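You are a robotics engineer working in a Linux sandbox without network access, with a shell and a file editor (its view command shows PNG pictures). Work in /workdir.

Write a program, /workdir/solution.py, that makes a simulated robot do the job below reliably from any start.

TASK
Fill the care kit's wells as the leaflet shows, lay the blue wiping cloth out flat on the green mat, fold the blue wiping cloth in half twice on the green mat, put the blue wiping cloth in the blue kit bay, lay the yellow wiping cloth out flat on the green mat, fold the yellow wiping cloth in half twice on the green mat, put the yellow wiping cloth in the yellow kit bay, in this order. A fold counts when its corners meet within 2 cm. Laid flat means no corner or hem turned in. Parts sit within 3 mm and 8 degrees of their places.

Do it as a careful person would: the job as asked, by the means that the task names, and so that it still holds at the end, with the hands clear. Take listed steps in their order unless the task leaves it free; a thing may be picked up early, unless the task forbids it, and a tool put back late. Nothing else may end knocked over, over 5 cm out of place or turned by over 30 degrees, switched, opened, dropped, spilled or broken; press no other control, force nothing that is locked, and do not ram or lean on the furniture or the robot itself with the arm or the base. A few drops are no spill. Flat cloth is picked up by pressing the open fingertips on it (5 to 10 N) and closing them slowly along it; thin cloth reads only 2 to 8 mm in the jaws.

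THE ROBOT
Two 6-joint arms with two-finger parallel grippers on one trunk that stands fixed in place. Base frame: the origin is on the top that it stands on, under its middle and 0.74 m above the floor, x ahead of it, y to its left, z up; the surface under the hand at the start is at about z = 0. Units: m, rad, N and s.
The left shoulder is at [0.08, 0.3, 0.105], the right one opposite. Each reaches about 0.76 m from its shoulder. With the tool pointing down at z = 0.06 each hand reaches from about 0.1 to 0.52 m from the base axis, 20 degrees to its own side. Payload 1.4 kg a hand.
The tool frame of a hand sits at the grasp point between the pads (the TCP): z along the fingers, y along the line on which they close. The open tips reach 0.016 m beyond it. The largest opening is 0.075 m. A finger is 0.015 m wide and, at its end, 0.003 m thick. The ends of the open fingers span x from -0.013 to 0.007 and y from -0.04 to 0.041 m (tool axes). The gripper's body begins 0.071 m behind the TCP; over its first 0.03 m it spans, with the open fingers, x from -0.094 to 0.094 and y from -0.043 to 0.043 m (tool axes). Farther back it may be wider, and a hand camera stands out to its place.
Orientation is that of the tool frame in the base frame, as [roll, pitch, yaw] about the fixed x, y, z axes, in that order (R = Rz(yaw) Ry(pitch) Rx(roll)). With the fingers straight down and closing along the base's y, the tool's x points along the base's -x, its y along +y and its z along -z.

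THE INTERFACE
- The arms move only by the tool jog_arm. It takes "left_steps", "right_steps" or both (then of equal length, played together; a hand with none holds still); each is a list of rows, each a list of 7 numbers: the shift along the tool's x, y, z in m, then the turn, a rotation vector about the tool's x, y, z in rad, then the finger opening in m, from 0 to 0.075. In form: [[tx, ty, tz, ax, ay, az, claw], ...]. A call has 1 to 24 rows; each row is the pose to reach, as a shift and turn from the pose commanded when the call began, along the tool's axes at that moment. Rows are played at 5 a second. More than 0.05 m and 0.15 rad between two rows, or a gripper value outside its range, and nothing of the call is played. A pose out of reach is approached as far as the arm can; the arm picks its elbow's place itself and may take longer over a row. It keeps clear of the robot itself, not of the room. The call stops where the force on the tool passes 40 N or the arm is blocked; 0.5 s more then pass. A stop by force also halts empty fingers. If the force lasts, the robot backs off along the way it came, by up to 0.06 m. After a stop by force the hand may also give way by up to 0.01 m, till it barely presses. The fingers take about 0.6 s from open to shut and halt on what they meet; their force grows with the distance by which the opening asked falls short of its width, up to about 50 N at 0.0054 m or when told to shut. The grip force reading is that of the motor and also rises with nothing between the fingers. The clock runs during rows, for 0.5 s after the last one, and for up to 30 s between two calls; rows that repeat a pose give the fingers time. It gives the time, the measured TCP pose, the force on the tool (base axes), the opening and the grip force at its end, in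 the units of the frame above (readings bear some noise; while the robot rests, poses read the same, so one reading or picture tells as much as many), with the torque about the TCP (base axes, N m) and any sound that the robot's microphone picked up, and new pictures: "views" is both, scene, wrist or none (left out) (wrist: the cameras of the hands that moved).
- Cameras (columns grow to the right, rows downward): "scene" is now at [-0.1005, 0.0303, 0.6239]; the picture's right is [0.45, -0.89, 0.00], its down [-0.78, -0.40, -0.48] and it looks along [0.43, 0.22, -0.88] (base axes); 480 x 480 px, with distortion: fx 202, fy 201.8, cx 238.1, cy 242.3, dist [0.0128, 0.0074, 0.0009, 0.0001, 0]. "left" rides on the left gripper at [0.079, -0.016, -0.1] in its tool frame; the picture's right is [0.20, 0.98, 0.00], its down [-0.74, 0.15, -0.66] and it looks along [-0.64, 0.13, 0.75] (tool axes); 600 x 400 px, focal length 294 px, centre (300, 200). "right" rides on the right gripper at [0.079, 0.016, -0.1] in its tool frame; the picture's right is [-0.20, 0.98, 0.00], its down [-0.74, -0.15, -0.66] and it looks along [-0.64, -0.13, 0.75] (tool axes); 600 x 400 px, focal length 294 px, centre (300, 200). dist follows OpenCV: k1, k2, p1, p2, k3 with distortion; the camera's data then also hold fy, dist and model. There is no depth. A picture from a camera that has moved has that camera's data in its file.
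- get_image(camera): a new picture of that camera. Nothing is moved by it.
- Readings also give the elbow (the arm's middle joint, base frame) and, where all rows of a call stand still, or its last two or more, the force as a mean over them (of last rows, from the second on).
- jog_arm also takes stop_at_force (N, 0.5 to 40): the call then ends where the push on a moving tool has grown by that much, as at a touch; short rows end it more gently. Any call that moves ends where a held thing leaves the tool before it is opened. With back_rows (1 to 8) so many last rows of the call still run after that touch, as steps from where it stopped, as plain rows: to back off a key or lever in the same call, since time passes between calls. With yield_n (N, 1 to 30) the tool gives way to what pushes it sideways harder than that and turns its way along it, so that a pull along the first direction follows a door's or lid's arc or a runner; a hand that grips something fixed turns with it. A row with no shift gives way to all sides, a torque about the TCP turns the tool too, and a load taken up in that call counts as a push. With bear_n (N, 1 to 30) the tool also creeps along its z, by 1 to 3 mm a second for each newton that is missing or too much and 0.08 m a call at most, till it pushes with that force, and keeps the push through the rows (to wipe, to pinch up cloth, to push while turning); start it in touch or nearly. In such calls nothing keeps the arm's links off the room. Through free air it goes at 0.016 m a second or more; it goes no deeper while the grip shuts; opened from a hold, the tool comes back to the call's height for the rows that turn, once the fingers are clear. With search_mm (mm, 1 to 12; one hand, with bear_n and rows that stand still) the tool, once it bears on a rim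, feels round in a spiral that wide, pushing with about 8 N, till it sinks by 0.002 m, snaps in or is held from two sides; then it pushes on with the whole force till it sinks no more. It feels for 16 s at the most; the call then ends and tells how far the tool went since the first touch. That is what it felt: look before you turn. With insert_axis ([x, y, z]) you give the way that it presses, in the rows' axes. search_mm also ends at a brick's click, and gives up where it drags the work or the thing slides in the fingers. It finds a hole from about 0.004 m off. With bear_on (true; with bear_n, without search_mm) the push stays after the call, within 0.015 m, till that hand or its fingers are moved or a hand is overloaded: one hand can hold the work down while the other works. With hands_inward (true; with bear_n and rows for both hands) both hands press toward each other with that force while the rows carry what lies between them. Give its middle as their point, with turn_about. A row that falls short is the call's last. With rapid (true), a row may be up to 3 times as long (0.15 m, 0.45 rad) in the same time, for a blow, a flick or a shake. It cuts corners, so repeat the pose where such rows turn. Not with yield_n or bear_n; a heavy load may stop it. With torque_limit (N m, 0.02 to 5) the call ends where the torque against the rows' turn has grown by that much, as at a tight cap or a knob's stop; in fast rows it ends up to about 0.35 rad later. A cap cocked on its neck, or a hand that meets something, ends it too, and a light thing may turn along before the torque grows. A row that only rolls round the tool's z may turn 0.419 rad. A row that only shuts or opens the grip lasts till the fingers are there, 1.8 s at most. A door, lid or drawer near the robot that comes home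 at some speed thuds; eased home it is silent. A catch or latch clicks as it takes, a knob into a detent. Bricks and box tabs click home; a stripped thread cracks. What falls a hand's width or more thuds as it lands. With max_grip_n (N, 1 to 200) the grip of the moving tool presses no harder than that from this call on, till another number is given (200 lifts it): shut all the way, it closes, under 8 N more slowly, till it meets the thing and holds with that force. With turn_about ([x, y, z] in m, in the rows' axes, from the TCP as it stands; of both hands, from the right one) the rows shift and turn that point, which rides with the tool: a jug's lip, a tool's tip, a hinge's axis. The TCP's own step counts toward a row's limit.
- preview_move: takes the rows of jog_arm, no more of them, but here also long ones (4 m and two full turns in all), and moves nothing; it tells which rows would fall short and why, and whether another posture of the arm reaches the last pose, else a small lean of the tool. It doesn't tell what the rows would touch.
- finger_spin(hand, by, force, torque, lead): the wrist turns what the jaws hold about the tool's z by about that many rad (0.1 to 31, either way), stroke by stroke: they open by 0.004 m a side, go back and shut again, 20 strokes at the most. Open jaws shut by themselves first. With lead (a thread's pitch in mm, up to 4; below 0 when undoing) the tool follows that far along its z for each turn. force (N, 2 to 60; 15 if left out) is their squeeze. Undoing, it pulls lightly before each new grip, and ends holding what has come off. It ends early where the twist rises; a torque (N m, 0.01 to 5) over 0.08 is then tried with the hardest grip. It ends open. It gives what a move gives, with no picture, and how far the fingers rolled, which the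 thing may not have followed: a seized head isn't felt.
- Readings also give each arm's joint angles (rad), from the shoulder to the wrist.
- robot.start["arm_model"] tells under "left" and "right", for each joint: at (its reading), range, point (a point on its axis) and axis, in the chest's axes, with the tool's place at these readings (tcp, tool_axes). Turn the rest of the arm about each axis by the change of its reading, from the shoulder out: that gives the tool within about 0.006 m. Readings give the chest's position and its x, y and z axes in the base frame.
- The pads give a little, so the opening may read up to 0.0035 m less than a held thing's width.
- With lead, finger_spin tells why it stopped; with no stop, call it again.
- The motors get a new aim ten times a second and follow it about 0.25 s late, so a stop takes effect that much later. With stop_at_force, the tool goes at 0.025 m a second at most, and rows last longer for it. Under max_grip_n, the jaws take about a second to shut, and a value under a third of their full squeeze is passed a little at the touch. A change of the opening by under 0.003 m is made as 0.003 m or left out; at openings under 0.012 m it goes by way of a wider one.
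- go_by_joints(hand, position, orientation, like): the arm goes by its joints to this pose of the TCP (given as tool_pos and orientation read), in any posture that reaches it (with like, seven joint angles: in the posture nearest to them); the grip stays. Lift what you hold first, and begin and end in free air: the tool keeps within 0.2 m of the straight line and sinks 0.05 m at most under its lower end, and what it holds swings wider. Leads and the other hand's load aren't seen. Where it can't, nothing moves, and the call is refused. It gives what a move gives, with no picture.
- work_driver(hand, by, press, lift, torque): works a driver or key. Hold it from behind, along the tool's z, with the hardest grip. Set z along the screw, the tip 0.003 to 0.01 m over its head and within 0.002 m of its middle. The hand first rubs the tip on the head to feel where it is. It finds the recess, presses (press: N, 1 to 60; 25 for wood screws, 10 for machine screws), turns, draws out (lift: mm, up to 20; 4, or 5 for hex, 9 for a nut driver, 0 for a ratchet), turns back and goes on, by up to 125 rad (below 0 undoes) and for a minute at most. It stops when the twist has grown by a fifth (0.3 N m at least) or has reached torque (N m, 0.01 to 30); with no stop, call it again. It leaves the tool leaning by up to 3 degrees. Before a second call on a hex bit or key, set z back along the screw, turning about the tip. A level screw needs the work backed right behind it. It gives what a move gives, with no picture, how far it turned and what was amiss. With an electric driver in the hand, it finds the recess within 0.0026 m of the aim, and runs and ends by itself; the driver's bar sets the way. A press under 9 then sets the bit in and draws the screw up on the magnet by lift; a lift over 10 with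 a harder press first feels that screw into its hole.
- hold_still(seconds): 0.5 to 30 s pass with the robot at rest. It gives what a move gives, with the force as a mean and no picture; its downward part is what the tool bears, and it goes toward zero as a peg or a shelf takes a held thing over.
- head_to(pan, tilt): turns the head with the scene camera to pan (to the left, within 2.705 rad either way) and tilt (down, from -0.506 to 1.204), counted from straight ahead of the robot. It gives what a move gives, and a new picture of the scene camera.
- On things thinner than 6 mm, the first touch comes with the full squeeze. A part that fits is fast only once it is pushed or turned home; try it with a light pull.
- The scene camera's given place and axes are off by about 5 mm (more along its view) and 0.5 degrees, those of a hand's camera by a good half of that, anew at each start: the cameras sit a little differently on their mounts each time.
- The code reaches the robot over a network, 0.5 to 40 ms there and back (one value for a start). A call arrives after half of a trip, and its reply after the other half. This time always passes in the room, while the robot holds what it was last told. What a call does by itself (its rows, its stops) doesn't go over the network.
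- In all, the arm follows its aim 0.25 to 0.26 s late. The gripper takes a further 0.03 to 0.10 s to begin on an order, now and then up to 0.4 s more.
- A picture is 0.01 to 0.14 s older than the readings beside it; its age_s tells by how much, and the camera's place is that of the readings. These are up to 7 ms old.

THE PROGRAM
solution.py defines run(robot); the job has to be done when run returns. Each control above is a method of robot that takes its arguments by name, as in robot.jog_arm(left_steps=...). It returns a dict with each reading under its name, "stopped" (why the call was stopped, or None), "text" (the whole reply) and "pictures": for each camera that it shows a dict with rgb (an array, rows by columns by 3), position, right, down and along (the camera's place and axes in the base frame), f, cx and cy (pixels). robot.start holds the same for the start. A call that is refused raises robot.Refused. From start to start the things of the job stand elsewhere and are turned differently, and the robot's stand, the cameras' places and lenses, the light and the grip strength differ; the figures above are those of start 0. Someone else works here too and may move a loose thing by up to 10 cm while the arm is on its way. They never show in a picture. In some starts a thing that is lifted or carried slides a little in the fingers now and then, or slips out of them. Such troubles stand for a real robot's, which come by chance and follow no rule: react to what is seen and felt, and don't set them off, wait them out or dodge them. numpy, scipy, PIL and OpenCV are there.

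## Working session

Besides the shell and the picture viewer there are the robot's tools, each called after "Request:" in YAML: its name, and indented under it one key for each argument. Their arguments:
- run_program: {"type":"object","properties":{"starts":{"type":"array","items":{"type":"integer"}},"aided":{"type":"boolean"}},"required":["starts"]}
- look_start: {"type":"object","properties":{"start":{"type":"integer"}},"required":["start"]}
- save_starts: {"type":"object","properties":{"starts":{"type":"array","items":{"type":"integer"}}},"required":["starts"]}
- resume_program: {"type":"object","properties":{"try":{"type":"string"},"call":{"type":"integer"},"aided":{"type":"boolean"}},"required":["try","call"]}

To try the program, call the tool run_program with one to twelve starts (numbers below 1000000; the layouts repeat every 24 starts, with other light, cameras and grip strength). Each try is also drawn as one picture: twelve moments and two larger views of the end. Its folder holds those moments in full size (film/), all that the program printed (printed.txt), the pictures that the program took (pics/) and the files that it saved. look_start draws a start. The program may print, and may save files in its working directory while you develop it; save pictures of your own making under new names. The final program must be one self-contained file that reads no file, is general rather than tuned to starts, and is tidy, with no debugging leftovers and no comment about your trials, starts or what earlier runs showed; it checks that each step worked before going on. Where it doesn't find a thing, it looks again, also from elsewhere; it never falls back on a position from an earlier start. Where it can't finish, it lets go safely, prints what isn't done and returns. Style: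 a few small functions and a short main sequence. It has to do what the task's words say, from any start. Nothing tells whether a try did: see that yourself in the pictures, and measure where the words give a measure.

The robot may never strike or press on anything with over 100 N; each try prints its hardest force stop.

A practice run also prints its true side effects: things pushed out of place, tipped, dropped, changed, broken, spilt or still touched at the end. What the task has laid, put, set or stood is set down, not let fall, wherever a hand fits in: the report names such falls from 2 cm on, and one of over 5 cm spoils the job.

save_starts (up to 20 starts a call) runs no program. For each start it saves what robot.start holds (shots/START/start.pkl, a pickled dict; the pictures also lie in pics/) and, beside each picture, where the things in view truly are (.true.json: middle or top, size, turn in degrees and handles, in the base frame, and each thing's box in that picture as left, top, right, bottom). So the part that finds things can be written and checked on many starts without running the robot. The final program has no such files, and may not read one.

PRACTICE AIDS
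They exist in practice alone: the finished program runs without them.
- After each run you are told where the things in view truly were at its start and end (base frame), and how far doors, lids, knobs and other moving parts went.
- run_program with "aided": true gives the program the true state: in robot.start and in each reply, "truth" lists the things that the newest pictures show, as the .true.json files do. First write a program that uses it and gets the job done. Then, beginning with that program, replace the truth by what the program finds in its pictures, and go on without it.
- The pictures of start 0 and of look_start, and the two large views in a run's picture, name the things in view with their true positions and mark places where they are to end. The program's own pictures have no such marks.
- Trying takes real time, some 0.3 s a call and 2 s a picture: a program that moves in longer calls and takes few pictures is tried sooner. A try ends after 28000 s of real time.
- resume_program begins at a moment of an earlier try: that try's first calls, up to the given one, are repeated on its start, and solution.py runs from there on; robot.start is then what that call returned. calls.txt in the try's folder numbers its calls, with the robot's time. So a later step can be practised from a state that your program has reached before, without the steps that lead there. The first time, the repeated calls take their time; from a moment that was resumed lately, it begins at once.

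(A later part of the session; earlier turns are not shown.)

```bash
cd /workdir && cat src/cloth.py src/main.py && cat dev/build.sh dev/log_cloth.py
```

```text
# ---------------------------------------------------------------- seeing the cloths

SIDE, CELL = 0.295, 0.002
Corner = namedtuple("Corner", "index point inward merit")


def tip_of(pose):
    return apply(pose, TIP)


def rest_pose(arm):
    return hand_pose(arm.base + (0.3, 0, 0.2), 0, 0.4)


def overlook(rig, centre):
    """A hand's view from above. The pictures with open and with shut jaws make up for what the fingers hide."""
    arm, other = rig.arms if centre[1] > 0 else rig.arms[::-1]
    swings = np.sign(arm.axes[0, 2]) * heading(centre - arm.base) + np.linspace(-0.6, 0.6, 13)
    postures = np.array(list(itertools.product(swings, np.linspace(-0.6, 0.45, 8), np.linspace(0.7, 1.7, 6), [1.45],
                                               np.linspace(1.0, 2.15, 6), [-1.9, -1.5, -1.1, 1.1, 1.5, 1.9])))
    cameras = arm.true_pose(postures) @ arm.mount
    local = apply(np.linalg.inv(cameras), centre + 0.26 * ahead(np.pi / 4 + np.arange(4) * np.pi / 2))
    crowding = (np.abs(local[..., :2] / local[..., 2:].clip(0.01) + [0, 0.14]) / [1.0, 0.53]).max((1, 2))
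    cost = (3 * crowding.clip(0.97) + norm(cameras[:, :3, 3] - centre - 0.38 * UP)
            + 0.02 * np.abs(postures - arm.goal).max(1))
    rig.swing({arm: arm.true_pose(postures[cost.argmin()]), other: rest_pose(other)}, {arm: 0})
    shut = rig.snap(arm)
    rig.set_grip(arm, [OPEN])
    view = rig.look(arm)
    covered = [ndimage.binary_dilation(each.labels == HIDDEN, iterations=4) for each in (view, shut)]
    view.labels = np.select([~covered[0], ~covered[1]], [view.labels, shut.labels], HIDDEN)
    return view


def cloth_outline(rig, view, colour):
    """The outline of the largest patch of that colour outside the tray, counter-clockwise and evenly spaced."""
    grid = np.stack(np.meshgrid(np.arange(-0.1, 0.7, CELL), np.arange(-0.5, 0.8, CELL), [0.004]), -1)[:, :, 0]
    mask = (view.label_at(view.project(grid)) == colour) & (floor_height(rig, grid) <= MAT_TOP)
    mask = ndimage.binary_opening(ndimage.binary_closing(mask, iterations=2), np.ones((2, 2)))
    contours = cv2.findContours(mask.astype(np.uint8), cv2.RETR_EXTERNAL, cv2.CHAIN_APPROX_NONE)[0]
    contour = max(contours, key=cv2.contourArea, default=None)
    if contour is None or cv2.contourArea(contour) * CELL ** 2 < 0.06 * SIDE ** 2:
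        return None
    points = ndimage.gaussian_filter1d(grid[contour[::-1, 0, 1], contour[::-1, 0, 0]], 1, axis=0, mode="wrap")
    run = np.cumsum(norm(points - np.roll(points, 1, 0)))
    return np.transpose([np.interp(np.arange(0, run[-1], CELL), run, values, period=run[-1]) for values in points.T])


def area_of(outline):
    return cv2.contourArea(outline[:, :2].astype(np.float32))


def middle_of(outline):
    return (outline.min(0) + outline.max(0)) / 2


def sight_cloth(rig, colour, guess=None):
    """The cloth's outline from above. It is sought at `guess`, then by the head, then all over the table."""
    def guesses():
        if guess is not None:
            yield guess
        rig.swing({arm: rest_pose(arm) for arm in rig.arms})
        if (rough := cloth_outline(rig, rig.look(), colour)) is not None:
            yield middle_of(rough)
        yield from apply(rig.mat, [(0, 0, 0), (0, -0.3, 0), (-0.17, -0.3, 0), (0, -0.55, 0)])

    for centre in guesses():
        for _ in range(3):
            view = overlook(rig, centre)
            outline = cloth_outline(rig, view, colour)
            if outline is None:
                break
            margin = view.project(outline + 0.008 * unit(outline - middle_of(outline)))
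            if norm(middle_of(outline) - centre) < (0.03 if (view.label_at(margin) == HIDDEN).any() else 0.13):
                return outline
            centre = middle_of(outline)
    raise Trouble("it is not to be seen")


def corners_of(outline):
    """The outline's sharp points; they lie on the hem. Their merit is highest where they look like true corners."""
    def wedge(count):
        before, after = (unit(np.roll(outline, way * count, 0) - np.roll(outline, way * 2, 0)) for way in (1, -1))
        return (heading(before) - heading(after)) % (2 * np.pi), unit(before + after)

    (near, _), (angle, inward), (far, _) = wedge(6), wedge(12), wedge(24)
    sharpness = near + angle
    peaks = (sharpness == ndimage.minimum_filter1d(sharpness, 17, mode="wrap")) & (angle < 2.5)
    merit = 1 - (np.abs(near - 1.65) + np.abs(angle - 1.6) + 0.5 * np.abs(far - 1.57).clip(max=0.6)) / 1.5
    return [Corner(index, outline[index], inward[index], merit[index]) for index in np.flatnonzero(peaks)]


def rectangle_of(outline):
    """The corners of the four-sided shape whose sides follow the outline, and how far the outline strays from it."""
    box = np.c_[cv2.boxPoints(cv2.minAreaRect(outline[:, :2].astype(np.float32))), outline[:4, 2]]
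    for _ in range(2):
        sides = np.linspace(box, np.roll(box, -1, 0), 60, axis=1)
        side, spot = np.divmod(norm(outline[:, None] - sides.reshape(-1, 3)).argmin(1), 60)
        groups = [outline[(side == index) & (spot > 3) & (spot < 56), :2] for index in range(4)]
        if min(map(len, groups)) < 10:
            return box, np.inf
        lines = np.array([cv2.fitLine(group.astype(np.float32), cv2.DIST_L1, 0, 1e-4, 1e-3).ravel() for group in groups])
        lines = np.cross(np.c_[lines[:, :2], np.zeros(4)], np.c_[lines[:, 2:], np.ones(4)])
        crossings = np.cross(np.roll(lines, 1, 0), lines)
        box[:, :2] = crossings[:, :2] / crossings[:, 2:]
    apart = norm(outline[:, None] - np.linspace(box, np.roll(box, -1, 0), 100).reshape(-1, 3))
    return box, max(apart.min(0).max(), apart.min(1).max())


# ---------------------------------------------------------------- handling the cloths

CORNER_DEPTH, EDGE_DEPTH, PINCH_GAP, PINCH_FORCE = 0.03, 0.043, 0.007, 5
POLE = np.array([-0.03, 0, 0])
Pinch = namedtuple("Pinch", "pose inward depth cost")


def pinches_at(rig, arm, point, inward, depth=CORNER_DEPTH):
    """The ways, one for each side that the camera can be on, to pinch the cloth's edge at this point."""
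    tip = point + inward * (depth - PINCH_GAP) / 2
    tip[2] = floor_height(rig, tip)
    turns, tilts = np.radians(np.mgrid[-40:41:5, -20:35:3].reshape(2, -1))
    stowed = {part: well_pose(rig, part) for part in PARTS}
    ways = []
    for side in (-1, 1):
        poses = hand_pose(tip, heading(inward) + side * np.pi / 2 + turns, tilts)
        points = apply(poses, hand_points(OPEN))
        fits = (np.minimum(arm.room(poses), arm.room(raised(poses, 0.02))) > 0.06) & (
            norm((points - POLE)[..., :2]).min(1) > 0.1) & (norm((points - arm.base)[..., :2]).min(1) > 0.065) & (
            clearance(poses, hand_points(OPEN), stowed) > 0.01)
        cost = np.where(fits, 2 * turns ** 2 + 0.7 * tilts ** 2, np.inf)
        if fits.any():
            pose = poses[cost.argmin()]
            ways.append(Pinch(pose, pose[:3, 1] * np.sign(pose[:3, 1] @ inward), depth, cost.min()))
    return ways


def arms_apart(rig, left, right):
    """The least distance between the two hands and forearms at these poses."""
    clouds = []
    for arm, pose in zip(rig.arms, (left, right)):
        links = arm.chain(arm.solve(pose))
        knots = np.array([*(apply(links[joint], arm.points[joint]) for joint in (2, 3)), apply(pose, (-0.044, 0, -0.09))])
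        bones = np.linspace(knots[:-1], knots[1:], 8).reshape(-1, 1, 3) + 0.04 * np.vstack([np.eye(3), -np.eye(3)])
        clouds.append(np.vstack([apply(pose, hand_points(OPEN)[::5]), bones.reshape(-1, 3)]))
    return norm(clouds[0][:, None] - clouds[1]).min()


def glide(rig, ways, **options):
    """Like `move`, with the fingers leaning outward wherever the reach demands it."""
    rig.move({arm: arm.leaned(np.array(poses), 0.055) for arm, poses in ways.items()}, room=0.03, **options)


def pinch(rig, pinches):
    """Presses the open fingertips down astride the edge. The inner one stays put while the outer one brings it up."""
    openings = {arm: way.depth + PINCH_GAP for arm, way in pinches.items()}
    rig.swing({arm: arm.leaned(raised(way.pose, 0.09)) for arm, way in pinches.items()}, openings)
    glide(rig, {arm: [raised(way.pose, 0.02), way.pose] for arm, way in pinches.items()}, speed=0.09)
    rig.press(pinches, PINCH_FORCE)
    lags = dict.fromkeys(pinches, 0.004)
    for shares in np.linspace(0, 1, 10)[1:].reshape(3, 3):
        widths = {arm: opening + shares * (0.012 - opening) for arm, opening in openings.items()}
        slides = {arm: (openings[arm] - widths[arm]) / 2 for arm in pinches}
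        rig.play({arm: arm.solve(frame(np.outer(slides[arm] + lags[arm], way.inward)) @ way.pose)
                  for arm, way in pinches.items()}, widths, trimmed=True)
        for arm, way in pinches.items():
            lags[arm] += 0.7 * (slides[arm][-1] - (tip_of(arm.pose) - tip_of(way.pose)) @ way.inward)
    rig.play({arm: np.tile(arm.goal, (4, 1)) for arm in pinches}, dict.fromkeys(pinches, 0), trimmed=True)
    glide(rig, {arm: [frame(0.012 * UP + way.inward * openings[arm] / 2) @ way.pose] for arm, way in pinches.items()},
          speed=0.06)
    check_held(pinches)


def check_held(arms):
    for arm in arms:
        if arm.width < 0.0006:
            raise Trouble(f"the {arm.side} hand holds no cloth")


def release(rig, outward, opening=0.03, pat=0.016):
    """Opens the jaws outward, just above the table. The inner finger then pats the edge down, `pat` farther out."""
    starts = {arm: arm.aim for arm in outward}

    def shift(*steps, **options):
        glide(rig, {arm: [frame((opening / 2 + out) * way + up * UP) @ starts[arm] for out, up in steps]
                    for arm, way in outward.items()}, **options)

    shift((-opening / 2, 0), grips=dict.fromkeys(outward, opening), rest=1)
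    if pat:
        shift((0, 0.006), (pat - 0.004, 0.012), (pat, -0.012), speed=0.05, rest=1)
    shift((pat, 0.02), (pat, 0.1), speed=0.1)


def choose_pair(rig, outline, luck):
    """Pinches for both hands, best at the two ends of a hem; None if there are none."""
    corners = corners_of(outline)
    ways = [[(corner, way) for corner in corners for way in pinches_at(rig, arm, corner.point, corner.inward)]
            for arm in rig.arms]
    whims = {corner.index: luck.normal(0, 0.15) for corner in corners}
    pairs = []
    for (first, left), (second, right) in itertools.product(*ways):
        line = first.point - second.point
        around = CELL * abs(wrap(first.index - second.index, len(outline)))
        hem = abs(norm(line) - SIDE) < 0.035 and around < 1.15 * norm(line)
        diagonal = norm(line) > SIDE + 0.035 and min(first.merit, second.merit) > 0.5
        facing = sum(way.pose[:3, 0] @ line > 0 for way in (left, right))
        merit = (first.merit + second.merit + 1.2 * hem - 1.5 * diagonal + 4 * min(norm(line), 0.26) - 0.2 * facing
                 - left.cost - right.cost + 0.3 * unit(line)[1] + whims[first.index] + whims[second.index])
        if norm(line) > 0.15 and unit(line)[1] > -0.3:
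            pairs.append((merit, left, right))
    for _, left, right in sorted(pairs, key=lambda pair: -pair[0]):
        if arms_apart(rig, left.pose, right.pose) > 0.04:
            return dict(zip(rig.arms, (left, right)))
    return None


def lay_by_two(rig, pinches):
    """Lifts the cloth by two points, draws it taut between them and trails it back over the mat."""
    pinch(rig, pinches)
    line = tip_of(rig.left.aim) - tip_of(rig.right.aim)
    yaws = np.radians([pair[int(arm.aim[:3, 0] @ line > 0)] for arm, pair in zip(rig.arms, ((50, -75), (130, -40)))])

    def hold(span, *places, **options):
        glide(rig, {arm: [rig.mat @ hand_pose((x, y + min(0, 0.16 - span / 2) + side * span / 2, z), yaw, 0) for x, y, z in places]
                    for arm, side, yaw in zip(rig.arms, (1, -1), yaws)}, **options)
        check_held(pinches)
        return norm(tip_of(rig.left.pose) - tip_of(rig.right.pose))

    glide(rig, {arm: [raised(arm.aim, 0.12)] for arm in rig.arms})
    for span in np.arange(max(norm(line) - 0.01, 0.2), 1.5 * SIDE, 0.018):
        taut = hold(span, (0.08, -0.04, 0.33))
        if span - taut > 0.008:
            break
    hold(taut, (0.24, -0.04, 0.32), rest=2)
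    hold(taut, (-0.07, -0.01, 0.04), (-0.15, -0.01, 0.006), speed=0.13)
    release(rig, {rig.left: rig.mat[:3, :3] @ ahead(2.4), rig.right: rig.mat[:3, :3] @ ahead(-2.4)})


def lay_by_one(rig, outline, luck):
    """Lets the cloth hang from one point, so that its folds fall open, and trails it over the mat."""
    ways = [(corner.merit - way.cost + luck.normal(0, 0.15), arm, way) for corner in corners_of(outline)
            for arm in rig.arms for way in pinches_at(rig, arm, corner.point, corner.inward)]
    if not ways:
        raise Trouble("no edge of it is within reach")
    _, arm, way = max(ways, key=lambda each: each[0])
    pinch(rig, {arm: way})
    places = np.array([(0.11, -0.4, 0.44), (0.11, -0.4, 0.37), (0.03, -0.04, 0.07), (0.02, 0, 0.006)])
    places[:, 1] += 0.13 if arm is rig.left else -0.06
    glide(rig, {arm: [raised(arm.aim, 0.15), *rig.mat @ hand_pose(places, 0.3, 0)]}, speed=0.2)
    release(rig, {arm: rig.mat[:3, 1]})


def set_down(rig):
    """Lowers whatever cloth the hands still hold on to the mat and lets go of it."""
    holding = [arm for arm in rig.arms if arm.grip == 0 and arm.width > 0.0006]
    if holding:
        middle = np.mean([tip_of(arm.aim) for arm in holding], 0)
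        shift = (rig.mat[:3, 3] - middle - (0, 0.08, 0)) * [1, 1, 0] * (middle[2] > 0.05)
        idle = [arm for arm in rig.arms if arm not in holding]
        for arm in idle:
            rise(rig, arm)
            rig.swing({arm: rest_pose(arm)})
        glide(rig, {arm: [frame(shift) @ arm.aim, hand_pose((tip_of(arm.aim) + shift) * [1, 1, 0] + 0.015 * UP,
                                                            heading(arm.aim[:, 1]) - np.pi / 2, 0)] for arm in holding})
    glide(rig, {arm: [arm.aim] for arm in rig.arms}, grips=dict.fromkeys(rig.arms, 0.03), rest=1)
    for arm in rig.arms:
        rise(rig, arm)


def sides_of(box):
    return norm(box - np.roll(box, -1, 0))


def spread(rig, colour, luck):
    """Lays the cloth out again and again until it lies flat on the mat; gives its corners."""
    guess, last = None, 0
    for _ in range(6):
        outline = sight_cloth(rig, colour, guess)
        box, stray = rectangle_of(outline)
        if stray < 0.012 and sides_of(box).min() > SIDE - 0.02:
            return box
        pair = area_of(outline) > min(last + 0.05 * SIDE ** 2, 0.6 * SIDE ** 2) and choose_pair(rig, outline, luck)
        guess, last = rig.mat[:3, 3], area_of(outline) if pair else 0
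        try:
            lay_by_two(rig, pair) if pair else lay_by_one(rig, outline, luck)
        except Trouble as trouble:
            print(trouble)
            set_down(rig)
    raise Trouble("it would not lie flat")


def in_order(rig, box):
    """The corners as near left, near right, far right, far left."""
    return box[np.argsort((heading(box - box.mean(0)) - heading(rig.mat[:, 1])) % (2 * np.pi))]


def arch(first, last, turn):
    """Hand poses on a low arch from the pose `first` to the point `last`, turning about the vertical on the way."""
    angles = np.linspace(0, np.pi, 11)[1:]
    shares, start = (1 - np.cos(angles)) / 2, np.r_[tip_of(first)[:2], last[2]]
    tips = start + np.outer(shares, last - start) + np.outer(0.36 * norm(last - start) * np.sin(angles) ** 1.5, UP)
    return hand_pose(tips, heading(first[:, 1]) - np.pi / 2 + turn * angles / np.pi, 0)


def fold_across(rig, box):
    """Brings the near corners on to the far ones, a hand on each."""
    inward = unit(box.mean(0) - box)
    pinches = {arm: min(pinches_at(rig, arm, box[index], inward[index]), key=lambda way: way.pose[1, 0])
               for index, arm in enumerate(rig.arms)}
    pinch(rig, pinches)
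    glide(rig, {arm: arch(arm.aim, box[index] + 0.016 * inward[index] + 0.004 * UP, turn)
                for arm, index, turn in zip(rig.arms, (3, 2), (1.2, -1.4))}, speed=0.1)
    release(rig, {rig.left: -inward[3], rig.right: -inward[2]})


def fold_along(rig, box):
    """Brings the left edge on to the right one, held at its middle."""
    arm, first, last = rig.left, box[[0, 3]].mean(0), box[[1, 2]].mean(0)
    way = unit(last - first)
    pinch(rig, {arm: min(pinches_at(rig, arm, first, way), key=lambda each: each.cost)})
    glide(rig, {arm: arch(arm.aim, last - 0.022 * way + 0.004 * UP, 0)}, speed=0.1)
    release(rig, {arm: way})


def put_in_bay(rig, colour, box):
    """Lifts the folded cloth by the middle of its last fold and trails it into its bay."""
    arm, spine, hems = rig.left, box[[0, 3]].mean(0), box[[1, 2]].mean(0)
    pinch(rig, {arm: min(pinches_at(rig, arm, spine, unit(hems - spine)), key=lambda each: each.cost)})
    bay = rig.tray @ level(BAY_X[colour], 0, 0, TRAY_FLOOR)
    lift = [frame(share * (hems - spine) + height * UP) @ arm.aim for share, height in ((0.2, 0.07), (0.55, 0.14))]
    glide(rig, {arm: [*lift, bay @ hand_pose((0, -0.075, 0.17), 0, 0)]}, speed=0.1, rest=3)
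    glide(rig, {arm: bay @ hand_pose([(0, -0.072, 0.135), (0, -0.01, 0.095), (0, 0.04, 0.04), (0, 0.052, 0.008)], 0, 0)}, speed=0.07)
    release(rig, {arm: rig.tray[:3, 1]}, 0.012)


def run(robot):
    rig = Rig(robot)
    find_mat_and_tray(rig)
    fill_wells(rig)
    rise(rig, rig.left)
    rig.look_from(rig.left, apply(rig.tray, (0, 0.02, 0.33)), apply(rig.tray, (0, WELL_ROW, 0)))
#!/bin/bash
# build.sh [main file] : dev build with logging
cd /workdir; cat src/core.py src/parts.py $(ls src/cloth.py 2>/dev/null) ${1:-src/main.py} dev/log.py dev/log_parts.py $(ls dev/log_cloth.py 2>/dev/null) > solution.py; python3 -c "import solution"
def _cloths():
    return _true('wiping cloth')
def _cl(near):
    c = min(_cloths(), key=lambda o: norm(np.array(o['centre'][:2]) - near[:2]))
    return c, apply(np.linalg.inv(_W()), np.array(c['own_corners']))
def _mm(P): return (np.array(P) * 1000).round().astype(int).tolist()
def _rep(tag, near=(.33, .22)):
    if not _cloths(): return
    c, P = _cl(np.array(near)); print(tag, _mm(P), 'sides', _mm(norm(P - np.roll(P, -1, 0))), 'open', c['lies_open'], 'top', c['top_z'], {k: v for k, v in c.items() if k not in ('name', 'centre', 'corners', 'own_corners', 'lies_open', 'top_z')} or '')
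    return P
def _top(view, pts=None):
    grid = np.stack(np.meshgrid(np.arange(.72, -.22, -.001), np.arange(.62, .02, -.001), [.004]), -1)[:, :, 0][..., [1, 0, 2]]
    return cv2.remap(view.rgb, view.project(grid).astype(np.float32), None, cv2.INTER_LINEAR).clip(0, 255).astype(np.uint8)
def _px(p): return (int(round((.72 - p[1]) * 1000)), int(round((.62 - p[0]) * 1000)))
def _save():
    c = _px(_S['mid']); im = cv2.getRectSubPix(_S['top'], (480, 440), (float(c[0]), float(c[1])))
    cv2.imwrite(_S['topname'], im[..., ::-1])
def _over(view, rig, *a, **k):
    if _S.get('prev') is not None:
        hid = np.unpackbits(view.meta['hidden']).reshape(view.labels.shape) > 0; hid = ndimage.binary_dilation(hid, iterations=4)
        view.meta['merged'] = view.labels.astype(np.uint8).tobytes().__len__()
        v = View.__new__(View); v.__dict__.update(view.__dict__); v.rgb = np.where(hid[..., None], _S['prev'].rgb, view.rgb); _S['over'] = v
_after(Rig, 'snap', lambda v, *a, **k: _S.update(prev=_S.get('cur'), cur=v))
_after(None, 'overlook', _over)
def _sight(o, rig, colour, *a, **k):
    box, stray = rectangle_of(o); _S.update(top=_top(_S['over']), mid=middle_of(o), topname=f"top_{_S['n']:04d}.png")
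    print('SIGHT v', _S['over'].meta['k'], 'area', round(area_of(o) / SIDE ** 2, 2), 'stray', round(stray * 1000, 1), *((_mm(box[:, :2]), _mm(sides_of(box))) if stray < .03 else ()))
    P = _rep('  truth', _S['mid'])
    for p in o[::2]: cv2.circle(_S['top'], _px(p), 0, (255, 255, 255), -1)
    for c in corners_of(o): cv2.putText(_S['top'], f'{c.merit:.1f}', _px(c.point - .012 * c.inward + [-.005, .012, 0]), 0, .45, (0, 0, 0), 1)
    if P is not None:
        for i, p in enumerate(P): cv2.circle(_S['top'], _px(p), 2, (255, 0, 0), -1); cv2.putText(_S['top'], str(i), _px(p + [.004, -.004, 0]), 0, .45, (255, 0, 0), 1)
    _save()
_after(None, 'sight_cloth', _sight)
_pinch = pinch
def pinch(rig, pinches, *a, **k):
    for arm, w in pinches.items():
        t = tip_of(w.pose)
        if 'top' in _S: cv2.line(_S['top'], _px(t - .018 * w.inward), _px(t + .018 * w.inward), (255, 0, 255) if arm.side == 'left' else (255, 128, 0), 2); _save()
    print('PINCH', [(arm.side, _mm(tip_of(w.pose)[:2]), 'yaw', round(np.degrees(heading(w.pose[:, 1]) - np.pi / 2)), 'tilt', round(np.degrees(np.arccos(min(1, -w.pose[2, 2])))), round(float(w.cost), 2)) for arm, w in pinches.items()])
    try: return _pinch(rig, pinches, *a, **k)
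    finally: print('  widths', [arm.width for arm in pinches])
_release = release
def release(rig, outward, *a, **k):
    print('  release at', [_mm(tip_of(m.pose)) for m in outward], 'aim', [_mm(tip_of(m.aim)) for m in outward], [m.width for m in outward]); return _release(rig, outward, *a, **k)
```

```bash
cd /workdir && cat src/parts.py && cat dev/log.py dev/log_parts.py
```

```text
# ---------------------------------------------------------------- seeing the parts

STANDING_SPREAD = np.array([0.01, 0.01, 0.0003, 0.002, 0.002, 0.2])
GRIPPED_SPREAD = np.array([0.002, 0.002, 0.0004, 0.012, 0.012, 0.004])
HELD_SPREAD = np.array([0.0006, 0.0005, 0.002, 0.006, 0.03, 0.02])
LIKE_ENOUGH = 0.6


def band_sides(part, band, count):
    """A band as a prism: its corners at height zero, and the outward direction of the side after each."""
    if part.round:
        angles = np.arange(count) * 2 * np.pi / count
        return ahead(angles) * band[2], ahead(angles + np.pi / count)
    corners = np.array([(1, -1, 0), (1, 1, 0), (-1, 1, 0), (-1, -1, 0)]) * [*band[2:4], 0]
    points = np.linspace(corners, np.roll(corners, -1, 0), count // 4, endpoint=False, axis=1)
    return points.reshape(-1, 3), np.repeat(ahead(np.arange(4) * np.pi / 2), count // 4, 0)


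def likeness(view, part, poses):
    """How well the picture's colours match the part at each of these poses; 1 at best."""
    eyes = apply(np.linalg.inv(poses), view.eye)[:, None]
    matched, total, spill = 0, 0, 0
    for band in part.bands:
        ring, outward = band_sides(part, band, 12)
        ring = (ring + np.roll(ring, -1, 0)) / 2
        points = np.vstack([ring + UP * z for z in np.linspace(*band[:2], 7)[1::2]])
        normals = np.tile(outward, (3, 1)) * (band[1] - band[0]) * (band[2] + band[3]) / 3
        for end, sign in ((part.bands[0], -1), (part.bands[-1], 1)):
            if band is end:
                points = np.vstack([points, 0.8 * ring + UP * band[sign > 0]])
                normals = np.vstack([normals, np.tile(sign * UP * band[2] * band[3], (12, 1))])
        labels = view.label_at(view.project(apply(poses, points)))
        weights = (unit(eyes - points) * normals).sum(-1).clip(0) * (0.5 if band[4] == WHITE else 1)
        matched += (weights * np.where(labels == HIDDEN, 0.4, labels == band[4])).sum(1)
        total += weights.sum(1)
        if band[4] != WHITE:
            sideways = unit(np.cross(eyes, UP))
            beside = sideways * ((sideways * ring).sum(-1).max(1)[:, None, None] + 0.007)
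            around = np.hstack([side * beside + UP * z for side in (-1, 1) for z in np.linspace(*band[:2], 3)])
            labels = view.label_at(view.project(apply(poses, around)))
            spill = np.maximum(spill, (labels == band[4]).mean(1))
    return matched / total - 0.6 * spill


def part_edges(part, eye):
    """The part's outline and colour borders as seen from `eye`: points, tangents, outward directions, colours."""
    edges = []
    for index, band in enumerate(part.bands):
        corners, outward = band_sides(part, band, 48 if part.round else 24)
        middles, along = (corners + np.roll(corners, -1, 0)) / 2, np.cross(UP, outward)
        facing = ((eye - middles) * outward).sum(1) > 0
        found = [(point + UP * band[0], way, -UP) for point, way in zip(middles[facing], along[facing])]
        if band is part.bands[-1]:
            found += [(point + UP * band[1], way, UP) for point, way in zip(middles[~facing], along[~facing])]
        found += [(corner + UP * z, UP, unit(corner)) for corner in corners[facing != np.roll(facing, 1)]
                  for z in np.arange(band[0] + 0.002, band[1] - 0.001, 0.0025)]
        points, tangents, directions = np.reshape(found, (-1, 3, 3)).swapaxes(0, 1)
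        seen = np.ones(len(points), bool)
        for above in part.bands[index + 1:]:
            for z in np.linspace(*above[:2], 3):
                cut = (points + (eye - points) * (z - points[:, 2:]) / (eye[2] - points[:, 2:]))[:, :2] / above[2:4]
                seen &= (norm(cut) if part.round else np.abs(cut).max(1)) > 0.99
        edges.append((points[seen], tangents[seen], directions[seen], np.full(seen.sum(), band[4])))
    return [np.concatenate(values) for values in zip(*edges)]


def seek_edges(view, part, pose, reach):
    """The part's edge points, which of them the view shows within `reach` pixels, and where."""
    points, tangents, outward, colours = part_edges(part, apply(np.linalg.inv(pose), view.eye))
    return points, *view.edges(apply(pose, points), tangents @ pose[:3, :3].T, outward @ pose[:3, :3].T, colours, reach)


def fit_part(view, part, pose, pivot, spread):
    """Fits the part's edges, letting it shift and turn in the frame `pivot` by about `spread`."""
    twist, inside = np.zeros(6), np.linalg.inv(pivot) @ pose
    for reach in (8, 5, 3, 2):
        twists = twist + 1e-6 * np.eye(7, 6, -1)
        poses = pivot @ frame(twists[:, :3], twists[:, 3:]) @ inside
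        points, found, pixels, normals = seek_edges(view, part, poses[0], reach)
        misses = ((view.project(apply(poses, points[found])) - pixels) * normals).sum(-1)
        twist += robust_step((misses[1:] - misses[0]).T / 1e-6, misses[0], np.diag(spread ** -2.0), twist, reach)[0]
    return pivot @ frame(twist[:3], twist[3:]) @ inside


def floor_height(rig, points):
    """The height of the table, the mat or the tray under these points."""
    on_mat = np.abs(apply(np.linalg.inv(rig.mat), points)[..., :2]).max(-1) < MAT_HALF
    x, y, _ = np.moveaxis(apply(np.linalg.inv(rig.tray), points), -1, 0)
    on_tray = (x > TRAY_BOX[0]) & (x < TRAY_BOX[1]) & (y > TRAY_BOX[2]) & (y < TRAY_BOX[3])
    in_bay = (np.abs(np.abs(x) - BAY_X[BLUE]) < BAY_HALF) & (np.abs(y) < BAY_HALF)
    return np.select([in_bay, on_tray, on_mat], [TRAY_FLOOR, TRAY_TOP, MAT_TOP], 0.0)


def spot_standing(rig, view, part, centre, reach):
    """The likeness and the pose of the part where it best fits the view, within `reach` of the pose `centre`."""
    steps = np.arange(-reach, reach, 0.004)
    feet = apply(centre, np.stack(np.meshgrid(steps, steps, [0.0]), -1).reshape(-1, 3))
    feet[:, 2] = floor_height(rig, feet)
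    key = next(band for band in part.bands if band[4] != WHITE)
    front = feet + UP * np.mean(key[:2]) + key[3] * unit((view.eye - feet) * [1, 1, 0])
    feet = feet[(view.label_at(view.project(front)) == key[4]) & (feet[:, 2] < TRAY_TOP)
                & (norm(feet - rig.left.base) > 0.075)]
    if not len(feet):
        return 0, None
    turns = np.radians([0] if part.round else np.arange(0, 180, 12))[:, None, None] * UP
    poses = frame(feet, turns).reshape(-1, 4, 4)
    pose = poses[(likeness(view, part, poses) + 0.15 * (poses[:, 2, 3] == MAT_TOP)).argmax()]
    fit = fit_part(view, part, pose, pose, STANDING_SPREAD)
    return likeness(view, part, fit[None])[0] - 0.1 * (pose[2, 3] != MAT_TOP), fit


def rise(rig, arm):
    """Draws the hand up and, where it is stretched far out, back."""
    out = (arm.aim[:3, 3] - arm.base) * [1, 1, 0]
    shift = UP * max(0, 0.17 - arm.aim[2, 3]) - unit(out) * max(0, norm(out) - 0.46)
    rig.move({arm: [arm.leaned(frame(share * shift) @ arm.aim, 0.01) for share in (0.33, 0.67, 1)]}, speed=0.2)


def survey(rig, wanted):
    """Looks over the mat, from one side after the other; gives the poses of those wanted parts that it sees."""
    best = dict.fromkeys(wanted, (LIKE_ENOUGH, None))
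    rise(rig, rig.left)
    for eye, target in (((0, .16), (0, .02)), ((-.03, -.1), (-.03, .02)), ((.08, 0), (-.05, 0)), ((-.05, -.1), (0, -.17)),
                        ((0, .25), (0, .3))):
        view = rig.look_from(rig.left, apply(rig.mat, (*eye, 0.36)), apply(rig.mat, (*target, 0)))
        for part in wanted:
            best[part] = max(best[part], spot_standing(rig, view, part, rig.mat, MAT_HALF + 0.09), key=lambda seen: seen[0])
        if min(score for score, _ in best.values()) > 0.78:
            break
    return {part: pose for part, (_, pose) in best.items() if pose is not None}


# ---------------------------------------------------------------- filling the wells

def hand_points(width):
    """Points on the fingers, the gripper's plate and the camera, in the tool's frame."""
    fingers = []
    for side in (-1, 1):
        tip, root, _ = finger_corners(width, side).reshape(3, 2, 2, 3)
        fingers.append(np.linspace(*np.linspace(tip, root, 9, axis=1), 6).reshape(-1, 3))
    plate = list(itertools.product(np.linspace(-0.094, 0.01, 7), np.linspace(-0.05, 0.05, 7), [-0.071]))
    camera = list(itertools.product((0.06, 0.08, 0.1), np.linspace(-0.036, 0.036, 5), (-0.08, -0.1, -0.12)))
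    return np.vstack([*fingers, plate, camera])


def clearance(poses, points, others):
    """The least distance, for each pose, between these points and the parts in `others`."""
    least = np.full(len(poses), 0.1)
    for part, place in others.items():
        if place is not None:
            local = apply(np.linalg.inv(place) @ poses, points)
            half, height = np.max(part.bands, 0)[2:4], part.bands[-1][1]
            aside = norm(local[..., :2]) - half[0] if part.round else (np.abs(local[..., :2]) - half).max(-1)
            least = np.minimum(least, np.maximum(aside, np.abs(local[..., 2] - height / 2) - height / 2).min(1))
    return least


def grip_width(part, hold):
    """The part's width between the jaws, given its pose in the tool's frame."""
    half = np.max(part.bands, 0)[2:4]
    return 2 * (half[0] if part.round else np.abs(hold[1, :2]) @ half)


def well_pose(rig, part):
    return rig.tray @ level(part.well_x, WELL_ROW, np.pi / 2, TRAY_FLOOR)


def rate_holds(rig, part, place, yaws, tilt, gap, others):
    """The best hand pose on the part at `place` among these yaws, with its merit (below zero: not usable)."""
    arm, tip = rig.left, apply(place, UP * part.grip_z)
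    poses = hand_pose(tip, yaws, tilt)
    hold = np.linalg.inv(poses[0]) @ place
    room = np.minimum(arm.room(poses), arm.room(raised(poses, 0.042)))
    free = clearance(poses, hand_points(min(grip_width(part, hold) + gap, OPEN)), others)
    sight = clearance(poses, np.linspace(arm.mount[:3, 3], hold[:3, 3]), others)
    off_base = norm((apply(poses, arm.mount[:3, 3]) - arm.base)[:, :2])
    twist = np.abs(wrap(yaws - heading(tip - arm.base)))
    merit = np.where((room > 0.03) & (free > 0.001) & (off_base > 0.085),
                     2 + 40 * free.clip(max=0.012) + 10 * sight.clip(max=0.02) + room.clip(max=0.3)
                     + 3 * off_base.clip(max=0.14) - 0.1 * twist, -9)
    return poses[merit.argmax()], merit.max()


def plan_carry(rig, part, place, goal, others):
    """The hand's poses to take the part at `place` and to set it at `goal`, or None."""
    plans = []
    for tilt in np.radians(np.arange(0, 45, 2)):
        ends = [rate_holds(rig, part, end, np.radians(np.arange(-130, 140, 10)) if part.round
                           else heading(end[None, :, 0]) + across, tilt, gap, others)
                for across in ([0] if part.round else [0, -np.pi / 2, np.pi])
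                for end, gap in ((place, 0.022), (goal, 0.006))]
        plans += [(take[1] + put[1] - 2 * tilt ** 2, take[0], put[0]) for take, put in zip(ends[::2], ends[1::2])]
    merit, take, put = max(plans, key=lambda plan: plan[0])
    return (take, put) if merit > 0 else None


def travel(rig, pose, others, load=np.zeros((0, 3)), grip=None):
    """Lifts the left hand as far as needed to clear the parts, swings it over and lowers it to the pose."""
    arm = rig.left
    points = np.vstack([hand_points(OPEN if grip else arm.width), load])
    for height in np.arange(0.04, 0.26, 0.015):
        ends = [arm.leaned(raised(end, max(0, height - apply(end, TIP)[2])), 0.02) for end in (arm.aim, pose)]
        way = arm.true_pose(np.linspace(*arm.solve(np.array(ends)), 40))
        if apply(way, points)[..., 2].min() > TRAY_TOP + 0.008 and clearance(way, points, others).min() > 0.012:
            break
    rig.move({arm: [ends[0], *way[4::5], arm.leaned(pose, 0)]}, grips={arm: grip or arm.grip})


def take_part(rig, part, pose, places, others):
    """Grips the standing part; gives its pose in the tool's frame."""
    arm, place = rig.left, places[part]
    width = grip_width(part, np.linalg.inv(pose) @ place)
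    above = raised(pose, part.bands[-1][1] - part.grip_z + 0.012)
    travel(rig, arm.leaned(above, 0.02), {**others, **places}, grip=min(width + 0.022, OPEN))
    score, places[part] = spot_standing(rig, rig.look(arm), part, place, 0.012)
    if score < LIKE_ENOUGH or norm((places[part] - place)[:3, 3]) > 0.012:
        raise Trouble("it is no longer where it was seen")
    turn = 0 if part.round else wrap(heading(places[part][:, 0]) - heading(place[:, 0]), np.pi)
    pose = frame(places[part][:3, 3], UP * turn) @ frame(-place[:3, 3]) @ pose
    rig.move({arm: [raised(pose, 0.025), pose]}, speed=0.08)
    rig.settle(arm, pose)
    rig.set_grip(arm, [width + 0.012, width + 0.006, width + 0.002, 0, 0])
    if abs(arm.width - width) > 0.007:
        raise Trouble(f"the jaws closed to {arm.width} m")
    view = rig.look(arm)
    tool = tool_in(view, arm)
    place = level(*places[part][:2, 3], heading(place[:, 0]), place[2, 3])
    place = place @ level(0, 0, wrap(heading(tool[:, 1]) - heading(place[:, 0]), np.pi / 2))
    place = frame(tool[:3, 1] * (tool[:3, 1] @ (tool[:3, 3] - apply(place, UP * part.grip_z)))) @ place
    return np.linalg.inv(tool) @ fit_part(view, part, place, place, GRIPPED_SPREAD)


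def tool_in(view, arm):
    """The tool's pose as the registered view of its camera gives it."""
    return view.pose @ np.linalg.inv(arm.camera(arm.errors)) @ arm.pose


def spot_held(view, arm, part, hold):
    """The part's pose in the tool's frame: `hold`, unless the view shows that it has slid."""
    if abs(arm.width - grip_width(part, hold)) > 0.009:
        raise Trouble("it has slipped out of the fingers")
    tool = tool_in(view, arm)
    starts = [raised(tool, -drop) @ frame(turn=(0, pitch, 0)) @ hold for drop in (0, .005, .01, .015) for pitch in (0, -.15, .15)]
    fits = [fit_part(view, part, start, tool, HELD_SPREAD) for start in starts]
    scores = np.array([seek_edges(view, part, fit, 1)[1].mean() for fit in fits])
    fit = fits[scores.argmax() if scores.max() > scores[0] + 0.1 else 0]
    ends = view.project(apply(np.array([fit, tool @ hold]), [0 * UP, part.bands[-1][1] * UP]))
    return hold if norm(ends[0] - ends[1]).max() < 4 else np.linalg.inv(tool) @ fit


def hand_for(part, goal, hold, like):
    """The tool's pose that brings the held part to `goal`, turned as near to the pose `like` as its shape allows."""
    spin = heading((like @ hold)[:, 0]) - heading(goal[:, 0])
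    return goal @ level(0, 0, spin if part.round else spin - wrap(spin, np.pi)) @ np.linalg.inv(hold)


def let_go(rig, part):
    arm = rig.left
    arm.goal = arm.q
    rig.play({arm: arm.q[None]})
    rig.set_grip(arm, [arm.width + 0.008] * 2)
    rig.move({arm: [arm.leaned(raised(arm.aim, by), 0.01) for by in (0.03, part.bands[-1][1] - part.grip_z + 0.018)]},
             speed=0.07)


def insert(rig, part, hold):
    """Lines the held part up over its well, feels round for the opening and sets it down; tells whether it is in."""
    arm, depth = rig.left, TRAY_TOP - TRAY_FLOOR
    pose = hand_for(part, well_pose(rig, part), hold, arm.pose)
    rig.move({arm: [raised(pose, depth + 0.003)]}, speed=0.04)
    rig.settle(arm, raised(pose, depth + 0.003))
    for aside in (0 * UP, *0.0025 * ahead(np.arange(6) * np.pi / 3)):
        rig.move({arm: frame(aside + np.outer((depth + 0.005, depth - 0.01), UP)) @ pose}, speed=0.03, trimmed=True)
        if (arm.pose @ hold)[2, 3] < TRAY_TOP - 0.0045:
            rig.move({arm: [raised(arm.pose, TRAY_FLOOR - (arm.pose @ hold)[2, 3] - 0.003)]}, speed=0.03)
        if (arm.pose @ hold)[2, 3] < TRAY_FLOOR + 0.009:
            return True
    rig.move({arm: [raised(pose, depth + 0.008)]}, speed=0.04)
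    return False


def stow_part(rig, part, places, stowed):
    """Brings one part to its well, or else to a handier place on the mat; tells whether it is in the well."""
    arm, others = rig.left, {**stowed, **{other: place for other, place in places.items() if other is not part}}
    if part not in places:
        raise Trouble("it is not to be seen")
    well = well_pose(rig, part)
    for goal in (well, *(rig.mat @ level(x, y, 1.1, MAT_TOP) for y in (0.1, 0.03, -0.04) for x in (0.03, 0.1, -0.04))):
        if plan := plan_carry(rig, part, places[part], goal, others):
            break
    else:
        raise Trouble("there is no room to grip it")
    hold = take_part(rig, part, plan[0], places, stowed)
    foot = apply(hold, band_sides(part, part.bands[0], 12)[0])
    travel(rig, raised(hand_for(part, goal, hold, plan[1]), 0.028), others, foot)
    if goal is well:
        for _ in range(2):
            hold = spot_held(rig.look(arm), arm, part, hold)
            if insert(rig, part, hold):
                let_go(rig, part)
                return True
        goal = places[part]
        travel(rig, raised(hand_for(part, goal, hold, plan[0]), 0.028), others, foot)
    hold = spot_held(rig.look(arm), arm, part, hold)
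    rig.move({arm: [arm.leaned(raised(hand_for(part, goal, hold, arm.pose), -0.002), 0)]}, speed=0.04)
    let_go(rig, part)
    return False


def fill_wells(rig):
    stowed = {}
    for part in PARTS:
        for attempt in range(3):
            try:
                if stow_part(rig, part, survey(rig, PARTS[len(stowed):]), stowed):
                    break
            except Trouble as trouble:
                print(f"{part.name}: {trouble}")
                let_go(rig, part)
        stowed[part] = well_pose(rig, part)


# ======== DEV LOGGING (not part of the final program)
import builtins, os, pickle, time, traceback, functools
np.set_printoptions(suppress=True, linewidth=220, precision=4)
_S = dict(n=0, t=0, truth=None, views=[], t0=time.time(), rig=None, states={}, reply=None)
def print(*a):
    with open('log.txt', 'a') as f: builtins.print(f"[{_S['n']} {_S['t']:.0f}s]", *a, file=f)
class _Tap:
    def __init__(s, robot): s._r = robot; s.start = robot.start; s.Refused = robot.Refused
    def __getattr__(s, name):
        def call(**k):
            g = _S['rig']
            if g: _S['states'][_S['n']] = (g.state.copy(), g.doubt.astype(np.float64) if name != 'x' else None, [(a.command, a.goal, a.grip) for a in g.arms])
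            r = getattr(s._r, name)(**k); _S['n'] += 1; _S['t'] = r.get('time', _S['t'])
            if 'left_tool_pos' in r: _S['reply'] = {a: b for a, b in r.items() if a != 'pictures'}
            if r.get('truth'): _S['truth'] = r['truth']
            known = ('time', 'left_', 'right_', 'left joints allow', 'right joints allow', 'chest', 'head pan', 'stops so far', 'stopped in')
            extra = [l for l in r.get('text', '').split('\n') if l and not l.startswith(known) and name != 'get_image']
            if r.get('stopped') or extra: print('REPLY', name, r.get('stopped'), extra)
            return r
        return call
def _after(owner, name, post):
    f = getattr(owner, name) if owner else globals()[name]
    @functools.wraps(f)
    def g(*a, **k):
        out = f(*a, **k)
        try: post(out, *a, **k)
        except Exception: print('LOGERR', traceback.format_exc())
        return out
    if owner: setattr(owner, name, g)
    else: globals()[name] = g
def _snap(v, rig, arm=None):
    name = arm.side if arm else 'scene'
    v.meta = dict(k=len(_S['views']), call=_S['n'], cam=name, truth=_S['truth'], width=arm and arm.width, focal=v.focal, centre=v.centre, mat=rig.mat, tray=rig.tray,
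                  pose=arm.camera(arm.errors) if arm else v.pose, tool=arm and arm.pose, tools=[a.pose for a in rig.arms], hidden=np.packbits(v.labels == HIDDEN))
    _S['views'].append(v.meta)
def _reg(v, rig, view, arm): v.meta.update(pose=v.pose, mat=rig.mat, tray=rig.tray, tool=arm and arm.pose)
_after(Rig, 'snap', _snap); _after(Rig, 'register', _reg)
_S['plays'] = []
_after(Rig, 'play', lambda o, rig, *a, **k: _S['plays'].append((_S['n'], [(a.command, a.q, _S['reply'][a.side + '_ft_force'], _S['reply'][a.side + '_ft_torque'], a.width) for a in rig.arms])))
_after(Rig, '__init__', lambda o, rig, robot: _S.update(rig=rig))
def _W(): return level(.335, .25) @ np.linalg.inv(_S['rig'].mat)
def _true(name): return [o for o in _S['truth'] or [] if o['name'] == name]
def _show(T): return f"{(T[:3, 3] * 1000).round(1)} {np.degrees(turn_of(T)).round(1)}"
def resumed(robot, run, call):
    """dev: the rig of an earlier try at one of its own calls"""
    d = pickle.load(open(f'/workdir/runs/{run}/dev.pkl', 'rb')); rig = Rig.__new__(Rig); rig.robot = robot
    st, doubt, arms = d['states'][call]; rig.state = st.copy(); rig.doubt = doubt.copy(); rig.arms = rig.left, rig.right = Arm.__new__(Arm), Arm.__new__(Arm)
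    last = [p for n, p in d['plays'] if n <= call][-1]
    for a, (c, g, w), m, sl, p in zip(rig.arms, arms, d['arms'], (Rig.LEFT, Rig.RIGHT), last):
        a.__dict__.update(m); a.errors = rig.state[sl]; a.command, a.goal, a.grip, a.q, a.width = c, g, w, p[1], p[4]
    _S['rig'] = rig; _S['n'] = call; _S['plays'].append((call, last))
    return rig
_run = run
def run(robot):
    try: _run(_Tap(robot))
    except Exception as e: print('Traceback', ' > '.join(f'{f.name}:{f.lineno}' for f in traceback.extract_tb(e.__traceback__) if f.name != 'g'), repr(e))
    g = _S['rig']; _S['states'][_S['n']] = (g.state.copy(), g.doubt, [(a.command, a.goal, a.grip) for a in g.arms])
    last = None
    for n, s in _S['states'].items():
        if last is not None and (s[1] == last).all(): _S['states'][n] = (s[0], last, s[2])
        else: last = s[1]
    pickle.dump(dict(plays=_S['plays'], views=_S['views'], states=_S['states'], arms=[a.__dict__ for a in g.arms]), open('dev.pkl', 'wb'))
    print('END real', round(time.time() - _S['t0']), 'cpu', round(time.process_time()), 'pics', len(_S['views']))
def _cmp(part, pose):
    t = _true(part.name); P = _W() @ pose
    if not t: return ''
    return f"vs truth {((apply(P, UP * part.bands[-1][1] / 2) - t[0]['centre']) * 1000).round(1)} tilt {np.degrees(np.arccos(min(1,P[2, 2]))):.1f}/{t[0].get('tilt')}" + ('' if part.round else f" yaw {np.degrees(heading(P[:, 0])):.0f}/{t[0]['yaw']}")
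_after(None, 'survey', lambda o, rig, wanted: print('survey missing', [p.name for p in wanted if p not in o]))
_after(None, 'plan_carry', lambda o, rig, part, place, goal, others: print('PLAN', part.name, place[:2, 3], o and [(np.degrees(heading(-p[:, 0])).round(), np.degrees(np.arccos(-p[2, 2])).round()) for p in o].__repr__().replace('np.float64','')))
_after(None, 'take_part', lambda o, rig, part, *a: print(' took', rig.left.width, _cmp(part, rig.left.pose @ o)))
_after(None, 'spot_held', lambda o, view, arm, part, hold: (_S.update(hold=o, part=part), print(' held v', view.meta['k'], 'slid', _show(o @ np.linalg.inv(hold)), seek_edges(view, part, tool_in(view, arm) @ o, 1)[1].mean().round(2), 'shot', _show(np.linalg.inv(arm.pose @ o) @ tool_in(view, arm) @ o), _cmp(part, tool_in(view, arm) @ o))))
def _foot(o, rig, **k):
    if _S.get('part'):
        T = rig.left.pose @ _S['hold']; print('    foot', ((T - well_pose(rig, _S['part']))[:3, 3] * 1000).round(1), np.degrees(T[:2, 2]).round(1), _S['reply']['left_ft_force'], rig.left.width)
        if rig.left.grip > 0: _S['part'] = None
_after(Rig, 'jog', _foot)
```

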